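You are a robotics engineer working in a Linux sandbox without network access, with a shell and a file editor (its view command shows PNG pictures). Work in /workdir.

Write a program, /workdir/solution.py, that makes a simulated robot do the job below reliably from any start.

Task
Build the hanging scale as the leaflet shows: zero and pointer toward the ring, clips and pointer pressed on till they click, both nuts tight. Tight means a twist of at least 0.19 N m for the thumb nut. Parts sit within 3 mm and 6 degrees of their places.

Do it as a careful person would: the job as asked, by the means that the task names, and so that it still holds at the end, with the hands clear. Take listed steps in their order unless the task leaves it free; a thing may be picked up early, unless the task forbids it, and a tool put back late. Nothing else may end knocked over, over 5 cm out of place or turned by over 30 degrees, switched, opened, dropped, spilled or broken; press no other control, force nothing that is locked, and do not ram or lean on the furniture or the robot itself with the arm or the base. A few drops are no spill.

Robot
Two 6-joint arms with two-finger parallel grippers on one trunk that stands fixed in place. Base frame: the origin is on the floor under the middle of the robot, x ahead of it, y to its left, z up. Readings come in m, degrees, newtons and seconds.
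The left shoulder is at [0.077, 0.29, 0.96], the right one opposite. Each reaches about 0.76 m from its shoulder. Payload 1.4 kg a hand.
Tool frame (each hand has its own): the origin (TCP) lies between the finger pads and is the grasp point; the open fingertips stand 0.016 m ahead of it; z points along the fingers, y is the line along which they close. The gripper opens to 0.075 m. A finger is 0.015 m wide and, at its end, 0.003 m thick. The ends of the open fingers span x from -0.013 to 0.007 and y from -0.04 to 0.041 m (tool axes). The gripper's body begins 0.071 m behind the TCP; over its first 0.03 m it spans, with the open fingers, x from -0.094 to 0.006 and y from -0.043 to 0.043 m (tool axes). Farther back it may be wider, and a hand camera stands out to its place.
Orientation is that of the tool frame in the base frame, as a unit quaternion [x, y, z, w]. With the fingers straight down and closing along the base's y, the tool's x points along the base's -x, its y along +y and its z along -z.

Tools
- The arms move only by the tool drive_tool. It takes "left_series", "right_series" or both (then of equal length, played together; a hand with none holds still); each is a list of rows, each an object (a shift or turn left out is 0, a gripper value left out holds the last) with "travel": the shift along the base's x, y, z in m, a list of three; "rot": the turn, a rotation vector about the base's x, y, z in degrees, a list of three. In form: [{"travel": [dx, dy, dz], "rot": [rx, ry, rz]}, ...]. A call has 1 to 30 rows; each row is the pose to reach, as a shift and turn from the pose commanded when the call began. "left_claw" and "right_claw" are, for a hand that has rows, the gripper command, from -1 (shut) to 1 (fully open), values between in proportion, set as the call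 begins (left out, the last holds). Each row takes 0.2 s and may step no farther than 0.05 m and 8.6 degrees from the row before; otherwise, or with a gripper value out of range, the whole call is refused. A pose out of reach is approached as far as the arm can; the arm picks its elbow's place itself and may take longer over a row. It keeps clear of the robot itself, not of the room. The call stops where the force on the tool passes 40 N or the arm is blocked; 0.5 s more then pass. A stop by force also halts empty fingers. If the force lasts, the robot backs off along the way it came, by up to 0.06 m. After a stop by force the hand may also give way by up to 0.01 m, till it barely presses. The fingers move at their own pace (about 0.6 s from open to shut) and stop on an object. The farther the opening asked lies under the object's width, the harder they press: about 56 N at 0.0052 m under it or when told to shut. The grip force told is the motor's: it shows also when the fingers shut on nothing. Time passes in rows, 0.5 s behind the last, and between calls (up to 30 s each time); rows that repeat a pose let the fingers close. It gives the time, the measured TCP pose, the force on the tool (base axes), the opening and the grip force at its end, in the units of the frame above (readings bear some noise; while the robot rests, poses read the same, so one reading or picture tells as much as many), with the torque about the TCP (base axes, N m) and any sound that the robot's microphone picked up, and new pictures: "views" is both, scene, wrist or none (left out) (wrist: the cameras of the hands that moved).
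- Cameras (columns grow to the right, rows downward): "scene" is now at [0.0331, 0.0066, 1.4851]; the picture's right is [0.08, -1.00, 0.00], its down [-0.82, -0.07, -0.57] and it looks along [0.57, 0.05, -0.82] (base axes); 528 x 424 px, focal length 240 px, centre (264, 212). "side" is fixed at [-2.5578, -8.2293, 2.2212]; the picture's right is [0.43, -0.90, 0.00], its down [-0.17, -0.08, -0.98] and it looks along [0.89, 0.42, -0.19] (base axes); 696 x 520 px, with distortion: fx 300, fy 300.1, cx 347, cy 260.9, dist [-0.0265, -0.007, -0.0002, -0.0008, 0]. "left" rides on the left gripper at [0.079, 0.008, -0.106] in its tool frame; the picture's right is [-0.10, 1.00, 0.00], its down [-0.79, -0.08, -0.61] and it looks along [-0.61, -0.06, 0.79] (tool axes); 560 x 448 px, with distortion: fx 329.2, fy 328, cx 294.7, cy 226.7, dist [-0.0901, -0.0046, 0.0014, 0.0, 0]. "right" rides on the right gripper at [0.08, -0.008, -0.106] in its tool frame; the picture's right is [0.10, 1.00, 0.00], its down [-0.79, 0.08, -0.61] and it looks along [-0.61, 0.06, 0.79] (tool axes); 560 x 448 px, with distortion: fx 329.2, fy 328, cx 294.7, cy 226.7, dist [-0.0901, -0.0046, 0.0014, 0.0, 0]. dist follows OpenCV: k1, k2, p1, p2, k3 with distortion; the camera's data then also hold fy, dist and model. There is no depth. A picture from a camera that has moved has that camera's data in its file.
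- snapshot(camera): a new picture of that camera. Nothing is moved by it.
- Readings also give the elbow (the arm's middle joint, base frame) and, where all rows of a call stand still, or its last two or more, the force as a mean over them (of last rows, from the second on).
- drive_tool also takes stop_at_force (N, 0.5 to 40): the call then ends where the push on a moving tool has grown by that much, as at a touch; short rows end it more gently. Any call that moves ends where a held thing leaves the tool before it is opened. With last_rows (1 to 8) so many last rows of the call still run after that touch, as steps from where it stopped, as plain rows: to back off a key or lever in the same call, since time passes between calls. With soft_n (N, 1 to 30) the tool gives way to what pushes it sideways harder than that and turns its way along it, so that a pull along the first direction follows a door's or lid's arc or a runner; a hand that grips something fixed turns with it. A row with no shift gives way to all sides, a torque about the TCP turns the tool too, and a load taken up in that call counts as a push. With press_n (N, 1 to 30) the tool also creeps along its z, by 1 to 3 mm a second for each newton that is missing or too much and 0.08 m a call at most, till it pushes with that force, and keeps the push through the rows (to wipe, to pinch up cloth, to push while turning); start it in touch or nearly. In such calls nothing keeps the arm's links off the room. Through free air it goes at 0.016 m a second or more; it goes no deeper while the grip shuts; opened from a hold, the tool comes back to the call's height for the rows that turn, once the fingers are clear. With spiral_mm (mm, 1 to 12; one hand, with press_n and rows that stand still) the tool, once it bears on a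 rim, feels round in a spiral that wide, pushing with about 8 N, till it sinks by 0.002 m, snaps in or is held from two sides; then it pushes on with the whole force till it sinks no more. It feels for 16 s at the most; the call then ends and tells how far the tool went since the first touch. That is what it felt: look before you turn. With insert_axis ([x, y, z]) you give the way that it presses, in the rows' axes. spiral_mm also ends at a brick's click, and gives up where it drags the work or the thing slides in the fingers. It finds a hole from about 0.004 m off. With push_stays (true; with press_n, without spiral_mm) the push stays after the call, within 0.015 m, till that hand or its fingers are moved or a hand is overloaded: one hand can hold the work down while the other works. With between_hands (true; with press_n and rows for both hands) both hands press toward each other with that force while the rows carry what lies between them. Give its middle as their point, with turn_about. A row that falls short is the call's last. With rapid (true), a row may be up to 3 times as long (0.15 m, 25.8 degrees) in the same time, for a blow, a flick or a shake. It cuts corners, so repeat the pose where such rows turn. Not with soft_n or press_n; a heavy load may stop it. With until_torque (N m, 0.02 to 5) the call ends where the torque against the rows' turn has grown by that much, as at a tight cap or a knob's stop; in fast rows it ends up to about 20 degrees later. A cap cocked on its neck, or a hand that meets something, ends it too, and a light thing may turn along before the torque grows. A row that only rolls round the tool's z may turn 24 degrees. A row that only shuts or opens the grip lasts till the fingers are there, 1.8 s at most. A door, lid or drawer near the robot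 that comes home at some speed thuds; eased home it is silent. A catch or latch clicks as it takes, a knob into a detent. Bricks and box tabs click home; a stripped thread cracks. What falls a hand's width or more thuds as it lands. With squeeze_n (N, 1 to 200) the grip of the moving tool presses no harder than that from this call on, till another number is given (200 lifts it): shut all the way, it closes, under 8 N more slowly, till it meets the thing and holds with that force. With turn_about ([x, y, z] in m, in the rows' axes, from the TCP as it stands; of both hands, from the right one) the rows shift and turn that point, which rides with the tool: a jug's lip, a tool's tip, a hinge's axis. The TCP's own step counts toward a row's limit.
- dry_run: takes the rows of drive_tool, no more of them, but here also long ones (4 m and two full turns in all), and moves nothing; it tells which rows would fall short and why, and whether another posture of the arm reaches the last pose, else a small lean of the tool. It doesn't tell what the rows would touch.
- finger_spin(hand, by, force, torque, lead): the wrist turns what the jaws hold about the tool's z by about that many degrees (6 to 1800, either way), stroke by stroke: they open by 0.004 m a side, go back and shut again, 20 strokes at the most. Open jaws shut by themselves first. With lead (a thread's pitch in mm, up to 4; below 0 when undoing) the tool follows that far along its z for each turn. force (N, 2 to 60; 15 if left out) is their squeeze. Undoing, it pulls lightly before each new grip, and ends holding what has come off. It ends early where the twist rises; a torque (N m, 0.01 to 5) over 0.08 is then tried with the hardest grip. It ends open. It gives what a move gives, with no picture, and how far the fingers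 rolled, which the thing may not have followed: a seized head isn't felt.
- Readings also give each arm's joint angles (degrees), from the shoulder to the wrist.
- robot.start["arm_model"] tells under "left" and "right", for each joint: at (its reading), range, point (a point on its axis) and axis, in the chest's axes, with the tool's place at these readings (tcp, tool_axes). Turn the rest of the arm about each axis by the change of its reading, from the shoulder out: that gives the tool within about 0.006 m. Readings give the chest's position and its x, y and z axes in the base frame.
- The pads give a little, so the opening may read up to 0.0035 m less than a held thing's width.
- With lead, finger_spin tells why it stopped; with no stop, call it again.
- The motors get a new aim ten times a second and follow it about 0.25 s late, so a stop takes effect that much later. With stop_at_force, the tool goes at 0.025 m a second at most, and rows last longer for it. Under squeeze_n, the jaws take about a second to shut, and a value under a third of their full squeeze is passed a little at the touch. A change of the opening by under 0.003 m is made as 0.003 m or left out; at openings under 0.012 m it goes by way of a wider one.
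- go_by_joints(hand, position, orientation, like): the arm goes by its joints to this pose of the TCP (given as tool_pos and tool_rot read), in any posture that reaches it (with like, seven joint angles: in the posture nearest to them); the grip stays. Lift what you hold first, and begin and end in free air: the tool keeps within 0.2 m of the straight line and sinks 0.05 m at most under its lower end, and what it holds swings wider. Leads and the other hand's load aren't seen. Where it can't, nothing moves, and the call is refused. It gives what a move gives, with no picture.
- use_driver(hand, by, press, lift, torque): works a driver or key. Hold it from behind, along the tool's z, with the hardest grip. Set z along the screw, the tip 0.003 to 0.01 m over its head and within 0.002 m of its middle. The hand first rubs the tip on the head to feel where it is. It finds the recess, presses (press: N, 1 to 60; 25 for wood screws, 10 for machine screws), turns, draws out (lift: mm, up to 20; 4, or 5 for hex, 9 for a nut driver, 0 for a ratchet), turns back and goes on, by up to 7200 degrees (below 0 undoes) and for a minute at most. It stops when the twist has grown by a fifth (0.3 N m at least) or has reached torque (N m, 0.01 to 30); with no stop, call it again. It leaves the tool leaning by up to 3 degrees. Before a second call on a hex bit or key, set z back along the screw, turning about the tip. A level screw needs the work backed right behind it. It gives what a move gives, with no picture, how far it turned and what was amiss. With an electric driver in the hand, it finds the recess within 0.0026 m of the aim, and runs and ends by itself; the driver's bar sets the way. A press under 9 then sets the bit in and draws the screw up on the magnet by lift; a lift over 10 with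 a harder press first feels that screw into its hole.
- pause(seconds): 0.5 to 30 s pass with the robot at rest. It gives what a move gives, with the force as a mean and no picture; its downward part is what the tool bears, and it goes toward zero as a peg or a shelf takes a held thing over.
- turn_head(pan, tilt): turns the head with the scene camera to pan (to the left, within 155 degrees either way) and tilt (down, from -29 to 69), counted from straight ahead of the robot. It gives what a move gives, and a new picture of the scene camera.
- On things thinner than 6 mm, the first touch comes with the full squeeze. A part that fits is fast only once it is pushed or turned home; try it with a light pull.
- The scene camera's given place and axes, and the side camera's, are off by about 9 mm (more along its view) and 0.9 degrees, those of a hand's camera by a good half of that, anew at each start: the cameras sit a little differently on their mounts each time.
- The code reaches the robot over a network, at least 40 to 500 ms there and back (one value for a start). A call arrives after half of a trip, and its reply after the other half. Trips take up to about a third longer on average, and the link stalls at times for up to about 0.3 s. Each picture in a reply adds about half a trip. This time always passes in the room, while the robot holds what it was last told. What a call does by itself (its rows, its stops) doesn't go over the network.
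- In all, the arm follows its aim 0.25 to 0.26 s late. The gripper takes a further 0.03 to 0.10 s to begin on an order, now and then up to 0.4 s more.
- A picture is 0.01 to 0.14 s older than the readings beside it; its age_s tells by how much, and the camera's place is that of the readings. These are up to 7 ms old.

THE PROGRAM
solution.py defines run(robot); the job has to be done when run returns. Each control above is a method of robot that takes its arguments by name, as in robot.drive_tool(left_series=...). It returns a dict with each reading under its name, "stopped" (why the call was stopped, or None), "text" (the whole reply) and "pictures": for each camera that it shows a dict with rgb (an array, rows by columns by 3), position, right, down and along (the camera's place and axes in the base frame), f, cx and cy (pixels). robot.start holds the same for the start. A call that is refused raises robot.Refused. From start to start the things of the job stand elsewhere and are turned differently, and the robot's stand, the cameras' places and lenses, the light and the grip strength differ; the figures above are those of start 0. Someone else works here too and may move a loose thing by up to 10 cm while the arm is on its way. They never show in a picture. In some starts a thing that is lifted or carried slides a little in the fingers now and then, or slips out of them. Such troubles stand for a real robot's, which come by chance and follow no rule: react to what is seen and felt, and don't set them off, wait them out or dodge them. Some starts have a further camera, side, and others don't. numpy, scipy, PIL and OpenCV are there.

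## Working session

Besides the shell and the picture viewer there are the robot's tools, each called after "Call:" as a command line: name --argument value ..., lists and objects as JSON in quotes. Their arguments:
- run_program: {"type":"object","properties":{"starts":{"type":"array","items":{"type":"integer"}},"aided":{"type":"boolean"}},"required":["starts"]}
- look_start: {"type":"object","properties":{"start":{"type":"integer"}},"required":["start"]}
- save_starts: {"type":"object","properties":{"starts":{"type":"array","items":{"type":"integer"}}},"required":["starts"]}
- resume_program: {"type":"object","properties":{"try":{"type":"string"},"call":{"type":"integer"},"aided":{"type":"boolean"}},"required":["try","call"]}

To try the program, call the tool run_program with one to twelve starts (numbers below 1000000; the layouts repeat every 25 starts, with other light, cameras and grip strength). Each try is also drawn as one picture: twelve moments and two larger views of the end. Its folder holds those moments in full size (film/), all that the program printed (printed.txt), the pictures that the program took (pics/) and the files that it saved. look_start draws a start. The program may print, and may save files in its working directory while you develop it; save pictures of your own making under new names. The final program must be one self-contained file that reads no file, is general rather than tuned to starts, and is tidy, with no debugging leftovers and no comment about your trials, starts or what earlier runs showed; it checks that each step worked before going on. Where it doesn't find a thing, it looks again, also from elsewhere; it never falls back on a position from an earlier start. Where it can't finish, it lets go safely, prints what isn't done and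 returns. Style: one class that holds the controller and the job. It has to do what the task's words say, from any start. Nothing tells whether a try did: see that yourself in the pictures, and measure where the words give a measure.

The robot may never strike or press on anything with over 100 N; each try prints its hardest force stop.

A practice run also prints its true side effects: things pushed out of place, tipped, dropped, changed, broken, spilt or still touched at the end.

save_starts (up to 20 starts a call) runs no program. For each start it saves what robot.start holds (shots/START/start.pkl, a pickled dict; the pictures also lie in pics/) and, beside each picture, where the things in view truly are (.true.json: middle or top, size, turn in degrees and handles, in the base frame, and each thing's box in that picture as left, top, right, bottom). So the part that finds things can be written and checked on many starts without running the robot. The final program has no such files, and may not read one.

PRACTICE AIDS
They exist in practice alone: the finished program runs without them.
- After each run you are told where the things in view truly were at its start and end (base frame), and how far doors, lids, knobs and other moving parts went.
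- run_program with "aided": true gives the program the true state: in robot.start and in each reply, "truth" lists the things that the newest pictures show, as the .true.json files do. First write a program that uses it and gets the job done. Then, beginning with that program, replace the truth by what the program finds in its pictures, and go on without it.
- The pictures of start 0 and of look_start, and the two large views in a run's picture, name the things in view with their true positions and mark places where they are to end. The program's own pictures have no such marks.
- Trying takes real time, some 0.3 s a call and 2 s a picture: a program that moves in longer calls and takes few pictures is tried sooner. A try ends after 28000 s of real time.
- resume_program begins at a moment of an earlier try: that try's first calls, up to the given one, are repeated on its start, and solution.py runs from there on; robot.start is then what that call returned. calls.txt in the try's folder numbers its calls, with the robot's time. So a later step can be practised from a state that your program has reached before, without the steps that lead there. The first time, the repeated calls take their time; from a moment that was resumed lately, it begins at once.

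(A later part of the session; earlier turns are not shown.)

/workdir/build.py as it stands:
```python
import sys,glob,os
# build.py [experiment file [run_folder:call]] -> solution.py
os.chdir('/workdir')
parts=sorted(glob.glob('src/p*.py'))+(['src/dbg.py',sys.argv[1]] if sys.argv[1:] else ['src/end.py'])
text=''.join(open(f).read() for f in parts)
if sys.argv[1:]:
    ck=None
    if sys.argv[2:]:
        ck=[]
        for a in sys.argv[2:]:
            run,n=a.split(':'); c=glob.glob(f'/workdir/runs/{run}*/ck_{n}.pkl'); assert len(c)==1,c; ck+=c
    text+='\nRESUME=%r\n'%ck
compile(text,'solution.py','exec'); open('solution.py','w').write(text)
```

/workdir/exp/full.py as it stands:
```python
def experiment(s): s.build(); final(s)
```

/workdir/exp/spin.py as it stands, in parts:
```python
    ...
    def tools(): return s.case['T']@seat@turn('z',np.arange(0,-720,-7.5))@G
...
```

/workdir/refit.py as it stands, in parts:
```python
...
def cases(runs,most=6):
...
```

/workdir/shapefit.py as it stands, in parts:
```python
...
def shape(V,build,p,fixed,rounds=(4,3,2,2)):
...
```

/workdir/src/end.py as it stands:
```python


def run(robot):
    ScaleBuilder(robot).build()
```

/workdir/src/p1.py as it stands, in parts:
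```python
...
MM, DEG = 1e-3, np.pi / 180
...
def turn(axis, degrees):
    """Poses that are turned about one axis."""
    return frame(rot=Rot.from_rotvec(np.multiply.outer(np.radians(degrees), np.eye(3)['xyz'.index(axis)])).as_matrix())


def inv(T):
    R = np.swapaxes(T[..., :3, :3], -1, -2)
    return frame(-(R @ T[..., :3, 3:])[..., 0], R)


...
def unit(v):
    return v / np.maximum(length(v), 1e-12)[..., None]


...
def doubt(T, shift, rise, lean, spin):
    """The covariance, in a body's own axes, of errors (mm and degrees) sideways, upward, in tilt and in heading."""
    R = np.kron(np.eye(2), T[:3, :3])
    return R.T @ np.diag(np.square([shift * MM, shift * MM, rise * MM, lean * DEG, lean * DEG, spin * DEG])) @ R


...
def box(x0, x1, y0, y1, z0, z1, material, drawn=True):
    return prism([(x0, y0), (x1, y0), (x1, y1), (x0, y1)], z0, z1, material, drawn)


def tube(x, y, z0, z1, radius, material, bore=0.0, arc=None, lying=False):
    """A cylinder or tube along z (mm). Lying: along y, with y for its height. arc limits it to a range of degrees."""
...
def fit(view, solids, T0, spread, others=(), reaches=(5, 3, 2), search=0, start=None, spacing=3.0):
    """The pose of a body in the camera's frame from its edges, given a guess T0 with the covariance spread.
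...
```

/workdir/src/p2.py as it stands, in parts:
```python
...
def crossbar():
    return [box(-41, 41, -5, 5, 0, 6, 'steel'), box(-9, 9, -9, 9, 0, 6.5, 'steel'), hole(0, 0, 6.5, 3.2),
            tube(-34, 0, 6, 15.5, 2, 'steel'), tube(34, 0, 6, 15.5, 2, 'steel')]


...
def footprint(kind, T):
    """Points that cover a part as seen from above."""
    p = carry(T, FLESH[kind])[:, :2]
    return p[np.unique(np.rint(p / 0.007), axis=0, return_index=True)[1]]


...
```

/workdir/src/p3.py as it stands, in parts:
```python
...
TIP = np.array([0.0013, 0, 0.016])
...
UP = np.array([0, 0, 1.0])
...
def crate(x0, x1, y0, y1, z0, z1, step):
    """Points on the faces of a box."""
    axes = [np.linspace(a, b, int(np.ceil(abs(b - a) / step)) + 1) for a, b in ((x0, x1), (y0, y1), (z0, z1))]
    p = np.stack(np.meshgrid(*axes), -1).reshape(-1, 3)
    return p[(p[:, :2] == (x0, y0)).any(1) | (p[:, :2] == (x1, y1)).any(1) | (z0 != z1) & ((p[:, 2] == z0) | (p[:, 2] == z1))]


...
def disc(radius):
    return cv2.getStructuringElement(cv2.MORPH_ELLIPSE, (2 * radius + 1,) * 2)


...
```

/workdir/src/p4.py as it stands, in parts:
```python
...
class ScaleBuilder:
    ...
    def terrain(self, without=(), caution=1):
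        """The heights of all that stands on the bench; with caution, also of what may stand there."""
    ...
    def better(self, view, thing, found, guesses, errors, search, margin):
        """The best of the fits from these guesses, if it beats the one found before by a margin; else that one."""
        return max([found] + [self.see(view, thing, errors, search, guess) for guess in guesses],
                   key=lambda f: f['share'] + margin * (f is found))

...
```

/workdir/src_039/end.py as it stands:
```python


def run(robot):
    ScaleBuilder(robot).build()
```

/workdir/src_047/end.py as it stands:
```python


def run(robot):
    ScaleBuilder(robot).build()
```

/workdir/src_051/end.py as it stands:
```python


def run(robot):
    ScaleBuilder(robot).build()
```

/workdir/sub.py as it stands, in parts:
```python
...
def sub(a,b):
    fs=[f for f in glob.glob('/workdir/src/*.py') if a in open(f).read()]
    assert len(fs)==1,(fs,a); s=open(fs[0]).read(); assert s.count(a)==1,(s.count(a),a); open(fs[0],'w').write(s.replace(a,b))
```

```bash
cd /workdir && python build.py && python lint.py && wc -l solution.py
```

```text
unused local straight self
unused local chart count
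unused local in_the_way self
2374 lines; >140: [(405, 142), (468, 141), (691, 151), (999, 147), (1388, 154), (1483, 143), (1528, 144), (1576, 142), (1676, 141)]
[]
['def footprint(kind, T):', 'place, under = middle(kind, poses[0]), cells(footprint(kind, poses[0]))', 'sunk = np.median(self.ground()[cells(footprint(kind, T))]) - carry(T, POINTS[kind])[:, 2].min()', 'i, j = square(grid[:, None] + footprint(kind, rest))', "x, y = np.abs((inv(spots) @ np.pad(footprint(thing['kind'], thing['T']), ((0, 0), (0, 2)), constant_values=1).T)[:, :2]).swapaxes(0, 1)", 'if clearance(H, path, points).min() > 0 and (H[cells(footprint(kind, after))] < own.max() - 0.01).all():', 'return (H[cells(footprint(kind, pose))] > carry(T, POINTS[kind])[:, 2].min() + 3 * MM).mean()', "way = [t for t in others if self.kept[cells(footprint(t['kind'], t['T']))].any()]", "print(f'Trying again: {mishap}.')", "print('The scale is built.')", "print(f'Stopped, as {trouble}. Not fitted:', ', '.join(kind for kind, _ in left))", "print(f'While clearing the hands, {trouble}.')"]
2373 solution.py
```

```bash
cd /workdir && awk 'length>140 {print FILENAME": "FNR": "$0}' src/p*.py src/end.py; cat sub.py; cat why.py
```

```text
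src/p2.py: 20:     'hook bar': crossbar() + [box(-4, 4, -52, 0, 0, 6, 'steel'), box(9.8, 16, 0, 69, 0, 6, 'steel'), box(8, 9.9, 9, 69, 0, 6, 'steel', False),
src/p2.py: 83: HANDLES = {kind: [(r * np.cos(a), r * np.sin(a), 0) for a in np.radians(np.arange(0, 360, 20))] for kind, r in (('dial', 62), ('cover', 64))}
src/p3.py: 71:     parts += [crate(-97, 10, -wide, wide, margin - 71, -100, 16), camera, crate(10, 62, -8, 8, -100, -100, 14), crate(-95, 8, -60, 60, -135, -200, 40)]
src/p4.py: 246:         found = fit(view, solids, inv(C) @ T, doubt(T, *errors) * np.outer(free, free), others, (8, 5, 3, 2) if search > 10 else (4, 3, 2), search)
src/p6.py: 45:         tools, cost = cases[:, None] @ (poses[i] @ self.grasps[kind]['tool'][g]), np.full((len(cases), len(poses), 2, fixed.shape[1]), np.inf, np.float32)
src/p6.py: 140:         x, y = np.abs((inv(spots) @ np.pad(footprint(thing['kind'], thing['T']), ((0, 0), (0, 2)), constant_values=1).T)[:, :2]).swapaxes(0, 1)
src/p6.py: 185:             tools[:, :3, 3] = centre + line * (span.max(1) + span.min(1))[:, None] / 2 - tools[:, :3, :3] @ (TIP + (short * tall - 3 * MM) * UP)
src/p6.py: 233:         H, slope, leaning = cv2.dilate(self.terrain([thing]), disc(3)), unit(T[:3, 2] * (1, 1, 0) + 1e-9), kind == 'bridge' and T[2, 2] < 0.95
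src/p7.py: 54:         found = self.better(view, case, dict(share=-1), [T @ turn('z', spin) for T in guesses for spin in (0, 7, -7)], (12, 12, 6, 8), 40, 0)
import glob
def sub(a,b):
    fs=[f for f in glob.glob('/workdir/src/*.py') if a in open(f).read()]
    assert len(fs)==1,(fs,a); s=open(fs[0]).read(); assert s.count(a)==1,(s.count(a),a); open(fs[0],'w').write(s.replace(a,b))
import sys,glob,re
for d in sorted(glob.glob(f'/workdir/runs/{sys.argv[1]}*')):
    L=open(d+'/log.txt').read().split('\n'); print('==',d[-12:]); step=n=''
    for l in L:
        m=re.search(r'\[call (\d+)\]',l)
        if m: n=m[1]
        if l.startswith('> fit_part') or l.startswith('> move_case') or l.startswith('> tighten'): step=l.split('[')[0][2:].replace('fit_part ','')
        if l.startswith(('Trying','Stopped','While','The scale')) or 'STOP' in l and 'torque grew' not in l: print('  ',step,n,l.strip()[:110])
        if l.startswith('FINAL'):
            print('  ',' '.join(re.sub(r'\s+',' ',p) for p in l.split('|') if any(k in p for k in('dial','pointer','nut')) and 'n/a' not in p)[:170])
```

```bash
cd /workdir && sed -n 18,23p src/p2.py; echo ...; sed -n 82,85p src/p2.py; echo ...; sed -n 64,73p src/p3.py; echo ...; sed -n 238,250p src/p4.py; echo ...; sed -n 38,50p src/p6.py; echo ...; sed -n 136,143p src/p6.py; echo ...; sed -n 172,200p src/p6.py; echo ...; sed -n 228,236p src/p6.py; echo ...; sed -n 46,58p src/p7.py; grep -n "def straight(" -A10 src/*.py; grep -n "count" src/p5.py
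```

```text
                 tube(k * 58, 0, 4.1, 22, 5.7, 'steel'), tube(k * 58, 0, 22, 34.4, 2.9, 'steel'),
                 tube(k * 53.9, 53.9, 4.1, 41.8, 3.3, 'blue'), tube(k * 53.9, -53.9, 4.1, 41.8, 3.3, 'blue')]),
    'hook bar': crossbar() + [box(-4, 4, -52, 0, 0, 6, 'steel'), box(9.8, 16, 0, 69, 0, 6, 'steel'), box(8, 9.9, 9, 69, 0, 6, 'steel', False),
                              tube(0, -74, 1.2, 4.4, 17.4, 'steel', 11.7, (-135, 90))],
    'hanger': crossbar() + [box(-4, 4, 0, 51, 0, 6, 'steel'), tube(0, 68.1, 1, 6, 18.8, 'steel', 12)],
    'spring': [tube(0, 6.5, -33.7, 33.7, 6.55, 'black', lying=True)] + both_sides(
...
# Where else a fingertip can press on a part to draw it nearer.
HANDLES = {kind: [(r * np.cos(a), r * np.sin(a), 0) for a in np.radians(np.arange(0, 360, 20))] for kind, r in (('dial', 62), ('cover', 64))}
EYES = np.array([(0, 50, 0), (0, -50, 0)]) * MM  # a spring rolls under a fingertip, unless that presses an eye flat

...
    """Points on the fingers, the hand's camera and the wrist, and on the gripper's body with a margin of so many mm ahead of it."""
    half, parts = opening / MM / 2, []
    for z in (16, 12, 7, 1, -5, -11, -18, -25, -33, -42, -52):
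        back, thick = [np.interp(-z, -FINGER[:, 0], FINGER[:, k]) for k in (1, 2)]
        parts += [crate(back, 6.7, k * half, k * (half + thick), z, z, 5.5 if z > -20 else 8) for k in (1, -1)]
    wide = max(47, half + 29)
    camera = carry(frame((79, 0, -106)) @ turn('y', -37.6), crate(-14, 14, -23, 23, 2, -27, 14))
    parts += [crate(-97, 10, -wide, wide, margin - 71, -100, 16), camera, crate(10, 62, -8, 8, -100, -100, 14), crate(-95, 8, -60, 60, -135, -200, 40)]
    return np.vstack(parts) * MM

...
        kind, C, T = thing['kind'], self.camera(view), self.pose(thing) if guess is None else guess
        seated = [t for t in self.things if t['seat'] is not None] if kind == 'case' else []
        solids = SHAPES[kind] + [s for t in seated for s in moved(SHAPES[t['kind']], t['seat'])]
        others = self.scenery(view, [thing] + seated)
        if near is not None:
            others.append(([s for s in solids if length(s['centre'] - near) > 0.035], inv(C) @ T))
            solids = [s for s in solids if length(s['centre'] - near) <= 0.035]
        free = np.r_[1, 1, 1, 0.1 if kind == 'bridge' and not thing.get('hand') else 1, 1, 1]  # its roll hardly shows
        found = fit(view, solids, inv(C) @ T, doubt(T, *errors) * np.outer(free, free), others, (8, 5, 3, 2) if search > 10 else (4, 3, 2), search)
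        headed = HEADINGS[kind](view, found['T']) if kind == 'clip' or kind in HEADINGS and errors[3] >= 2 else None
        if headed is not None and headed is not found['T']:
            turned = fit(view, solids, headed, doubt(T, 1, errors[1] / 2, errors[2] / 2, 2), others, (4, 3, 2))
            found = found if kind == 'cover' and turned['share'] < found['share'] - 0.02 else turned
...

    def seating(self, kind, seat, cases):
        """The cost of fitting a part, by the case's pose, the part's alike pose, hand and grasp."""
        if (kind, seat) not in self.seats:
            self.seats[kind, seat] = self.seat_room(kind, seat)
        poses, fixed = self.seats[kind, seat]
        i, g = np.nonzero(np.isfinite(fixed))
        tools, cost = cases[:, None] @ (poses[i] @ self.grasps[kind]['tool'][g]), np.full((len(cases), len(poses), 2, fixed.shape[1]), np.inf, np.float32)
        for k, hand in enumerate(HANDS):
            cost[:, i, k, g] = fixed[i, g] + 3.5 * self.strain(hand, raised(tools, 0.025))
        return cost

    def spinning(self, index, cases):
...
        return total.min(), HANDS[hand], grasp, poses[i], goal

    def in_the_way(self, thing, spots):
        """Whether a loose part lies too near to the scale, for each of some poses of the case."""
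        x, y = np.abs((inv(spots) @ np.pad(footprint(thing['kind'], thing['T']), ((0, 0), (0, 2)), constant_values=1).T)[:, :2]).swapaxes(0, 1)
        return ((np.hypot(x, y) < 0.108) | (x < 0.03) & (y < 0.152) | (y < 0.032) & (x < 0.138)).any(1)

    def work_spot(self, steps):
...
            raise RuntimeError('there is no place to work at')
        return spots[best[cost.argmin()]]

    def nips(self, thing, most):
        """Ways to close the fingers round a small part however it lies: cost, hand, tool pose and opening.

        One fingertip may be higher than the other by at most that share of the part's height."""
        kind, T, H, ground = thing['kind'], self.resting(thing), self.terrain([thing]), self.ground()
        centre, tall, tight, loose = middle(kind, T), np.ptp(carry(T, POINTS[kind])[:, 2]), cv2.dilate(H, disc(1)), cv2.dilate(H, disc(4))
        for hand, short in product(HANDS, (0, 0.15, 0.3, 0.45) if kind == 'nut' and abs(T[2, 2]) < 0.9 else (0, 0.15)):
            tools = self.facing(hand, centre) @ PRODS
            line = unit(tools[:, :3, 1] * (1, 1, 0))
            span, along = line @ (carry(T, POINTS[kind]) - centre).T, np.abs(line @ T[:3, 2])
            tools[:, :3, 3] = centre + line * (span.max(1) + span.min(1))[:, None] / 2 - tools[:, :3, :3] @ (TIP + (short * tall - 3 * MM) * UP)
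            openings = np.ptp(span, axis=1) + SPARE
            aslant = np.abs(tools[:, 2, 1]) * (openings - 7 * MM) / tall
            cost = 3 * np.maximum(self.strain(hand, tools), self.strain(hand, raised(tools, 0.025))) + (slant(tools, UP) / 45) ** 2
            cost += np.where(aslant < most, 12 * aslant ** 2, np.inf) + 30 * short ** 2 + 12 * along * (1 - along)
            for k in np.argsort(cost)[:min(np.isfinite(cost).sum(), 150)]:
                points = gripper_points(openings[k], 6)
                rise = max(MM - clearance(ground, tools[k:k + 1], points[points[:, 2] > 0])[0], 0)
                tool = raised(tools[k:k + 1], rise)
                if rise < tall / 2 + 3 * MM and clearance(tight, tool, points)[0] > 0:
                    yield cost[k] + 1.5 * (clearance(loose, tool, points)[0] < 0), hand, tool[0], openings[k]

    def landing(self, thing, hand, tool, opening):
        """A pose, at the same slant as this one, in which the tool can set a nipped part down in easy reach; or None."""
        kind, T = thing['kind'], self.resting(thing)
        H = cv2.dilate(self.reserved(self.terrain([thing])), disc(6))
...
    def drags(self, thing):
        """Ways to draw a part along under a fingertip: hand, the tool's first and last pose, the part's pose after, cost.

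        A bridge that leans on something is drawn off it."""
        kind, T = thing['kind'], self.resting(thing)
        H, slope, leaning = cv2.dilate(self.terrain([thing]), disc(3)), unit(T[:3, 2] * (1, 1, 0) + 1e-9), kind == 'bridge' and T[2, 2] < 0.95
        if leaning:
            T = frame((*middle(kind, T)[:2], carry(T, POINTS[kind])[:, 2].min())) @ turn('z', heading(T))
        own = height_map([(SHAPES[kind][:1 if kind == 'spring' else None], T)], self.bench)
...

    def place_case(self, view):
        """Finds the case in a view, by its dial once that is in, though it may have been pushed and turned."""
        case, dial, guesses = self.case, self.fitted('dial', 0), [self.case['T']]
        kind, seat = ('dial', dial['seat']) if dial else ('case', np.eye(4))
        own, ground = [t for t in self.things if t is case or t['seat'] is not None], self.ground([case])
        for _, poses in self.spot(view, kind, ground + seat[2, 3], own)[:1]:
            guesses.append(max(poses[0] @ inv(seat) @ turn('z', [0, 180]), key=lambda T: T[:3, 0] @ case['T'][:3, 0]))
        found = self.better(view, case, dict(share=-1), [T @ turn('z', spin) for T in guesses for spin in (0, 7, -7)], (12, 12, 6, 8), 40, 0)
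        if found['share'] < 0.5 and not dial:  # it may have fallen, and lean on something
            places = [frame(T[:3, 3] + (x, y, 0)) for T in guesses for x, y in product((0, 0.025, -0.025), repeat=2)]
            leaning = [propped('case', T @ turn('z', heading(case['T'])), ground) for T in places]
            found = self.better(view, case, found, leaning, (12, 12, 8, 8), 40, 0)
src/p4.py:159:    def straight(self, start, goal, step=0.025):
src/p4.py-160-        x = gap(start, goal)
src/p4.py-161-        n = int(max(length(x[:3]) / step, length(x[3:]) / (5 * DEG))) + 1
src/p4.py-162-        x = np.outer(np.arange(1, n + 1) / n, x)
src/p4.py-163-        return frame(start[:3, 3] + x[:, :3], Rot.from_rotvec(x[:, 3:]).as_matrix() @ start[:3, :3])
src/p4.py-164-
src/p4.py-165-    def swing(self, hand, start, goal, step):
src/p4.py-166-        """A path on which all joints turn evenly."""
src/p4.py-167-        a, b = arm_angles(self.root[hand], np.array([start, goal]))[0]
src/p4.py-168-        fine = arm_pose(self.root[hand], np.linspace(a, b, 41))
src/p4.py-169-        x = gap(fine[:-1], fine[1:])
15:        for material, count in self.counts.items():
16:            count += shown * sample(coloured(view, material).astype(np.float32), uv)
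18:        green, brown, pale = self.counts.values()
103:        found = max(fits, key=lambda found: found['count'] * (2 - 1 / max(found['share'], 0.1)) + 5 * (found['T'][2, 2] > 0.9))
185:    def measure_arm(self, hand, count):
197:            if found['share'] > 0.55 and found['count'] > 200:
200:                count -= 1
201:            if count == 0:
212:                votes[k] += fit(view, SHAPES['case'][4:6], T, doubt(T, 0.3, 0.3, 0.1, 0.1), rest, (2,), spacing=1.0)['count']
231:        self.bare = cv2.morphologyEx(ours | (self.counts['bench'] > 0.5) | ~self.top, cv2.MORPH_CLOSE, disc(2)) > 0
```

```bash
cd /workdir && cat > e.py <<'EOF'
from sub import sub
sub("""    'hook bar': crossbar() + [box(-4, 4, -52, 0, 0, 6, 'steel'), box(9.8, 16, 0, 69, 0, 6, 'steel'), box(8, 9.9, 9, 69, 0, 6, 'steel', False),
                              tube(0, -74, 1.2, 4.4, 17.4, 'steel', 11.7, (-135, 90))],""",
"""    'hook bar': crossbar() + [box(-4, 4, -52, 0, 0, 6, 'steel'), box(9.8, 16, 0, 69, 0, 6, 'steel'),
                              box(8, 9.9, 9, 69, 0, 6, 'steel', False), tube(0, -74, 1.2, 4.4, 17.4, 'steel', 11.7, (-135, 90))],""")
sub("""HANDLES = {kind: [(r * np.cos(a), r * np.sin(a), 0) for a in np.radians(np.arange(0, 360, 20))] for kind, r in (('dial', 62), ('cover', 64))}""",
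"""HANDLES = {kind: [(r * np.cos(a), r * np.sin(a), 0) for a in np.radians(np.arange(0, 360, 20))]
           for kind, r in (('dial', 62), ('cover', 64))}""")
sub("""    parts += [crate(-97, 10, -wide, wide, margin - 71, -100, 16), camera, crate(10, 62, -8, 8, -100, -100, 14), crate(-95, 8, -60, 60, -135, -200, 40)]
    return np.vstack(parts) * MM""",
"""    body, wrist = crate(-97, 10, -wide, wide, margin - 71, -100, 16), crate(-95, 8, -60, 60, -135, -200, 40)
    return np.vstack(parts + [body, camera, crate(10, 62, -8, 8, -100, -100, 14), wrist]) * MM""")
sub("""        found = fit(view, solids, inv(C) @ T, doubt(T, *errors) * np.outer(free, free), others, (8, 5, 3, 2) if search > 10 else (4, 3, 2), search)
""","""        ranges = (8, 5, 3, 2) if search > 10 else (4, 3, 2)
        found = fit(view, solids, inv(C) @ T, doubt(T, *errors) * np.outer(free, free), others, ranges, search)
""")
sub("""        tools, cost = cases[:, None] @ (poses[i] @ self.grasps[kind]['tool'][g]), np.full((len(cases), len(poses), 2, fixed.shape[1]), np.inf, np.float32)
""","""        tools = cases[:, None] @ (poses[i] @ self.grasps[kind]['tool'][g])
        cost = np.full((len(cases), len(poses), 2, fixed.shape[1]), np.inf, np.float32)
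""")
sub("""        x, y = np.abs((inv(spots) @ np.pad(footprint(thing['kind'], thing['T']), ((0, 0), (0, 2)), constant_values=1).T)[:, :2]).swapaxes(0, 1)
""","""        points = np.pad(footprint(thing['kind'], thing['T']), ((0, 0), (0, 2)), constant_values=1)
        x, y = np.abs((inv(spots) @ points.T)[:, :2]).swapaxes(0, 1)
""")
sub("""            tools[:, :3, 3] = centre + line * (span.max(1) + span.min(1))[:, None] / 2 - tools[:, :3, :3] @ (TIP + (short * tall - 3 * MM) * UP)
""","""            between = centre + line * (span.max(1) + span.min(1))[:, None] / 2
            tools[:, :3, 3] = between - tools[:, :3, :3] @ (TIP + (short * tall - 3 * MM) * UP)
""")
sub("""        H, slope, leaning = cv2.dilate(self.terrain([thing]), disc(3)), unit(T[:3, 2] * (1, 1, 0) + 1e-9), kind == 'bridge' and T[2, 2] < 0.95
""","""        H, slope = cv2.dilate(self.terrain([thing]), disc(3)), unit(T[:3, 2] * (1, 1, 0) + 1e-9)
        leaning = kind == 'bridge' and T[2, 2] < 0.95
""")
EOF
python e.py; grep -n "^def fit" -A6 src/p1.py; python build.py && python lint.py | head -5; cp -r src src_077; python build.py exp/full.py
```

```text
357:def fit(view, solids, T0, spread, others=(), reaches=(5, 3, 2), search=0, start=None, spacing=3.0):
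358-    """The pose of a body in the camera's frame from its edges, given a guess T0 with the covariance spread.
359-
360-    Blur makes outlines and bright faces grow or shrink a little, so two such amounts are fitted along with the pose.
361-    share is the part of the expected edges that was found in place."""
362-    prior, T = block_diag(np.linalg.inv(spread), np.eye(2) / 0.4 ** 2), T0 if start is None else start
363-    lost = dict(T=T0, share=0.0, count=0, cov=spread)
unused local straight self
unused local chart count
unused local in_the_way self
2380 lines; >140: [(1682, 141)]
[]
```

```bash
cd /workdir && cat > e.py <<'EOF'
from sub import sub
sub("""        ranges = (8, 5, 3, 2) if search > 10 else (4, 3, 2)
        found = fit(view, solids, inv(C) @ T, doubt(T, *errors) * np.outer(free, free), others, ranges, search)
""","""        reaches = (8, 5, 3, 2) if search > 10 else (4, 3, 2)
        found = fit(view, solids, inv(C) @ T, doubt(T, *errors) * np.outer(free, free), others, reaches, search)
""")
sub("""        found = self.better(view, case, dict(share=-1), [T @ turn('z', spin) for T in guesses for spin in (0, 7, -7)], (12, 12, 6, 8), 40, 0)
""","""        turned = [T @ turn('z', spin) for T in guesses for spin in (0, 7, -7)]
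        found = self.better(view, case, dict(share=-1), turned, (12, 12, 6, 8), 40, 0)
""")
EOF
python e.py; python build.py && python lint.py | head -5; rm -r src_077; cp -r src src_077; python build.py exp/full.py
```

```text
unused local straight self
unused local chart count
unused local in_the_way self
2381 lines; >140: []
[]
```

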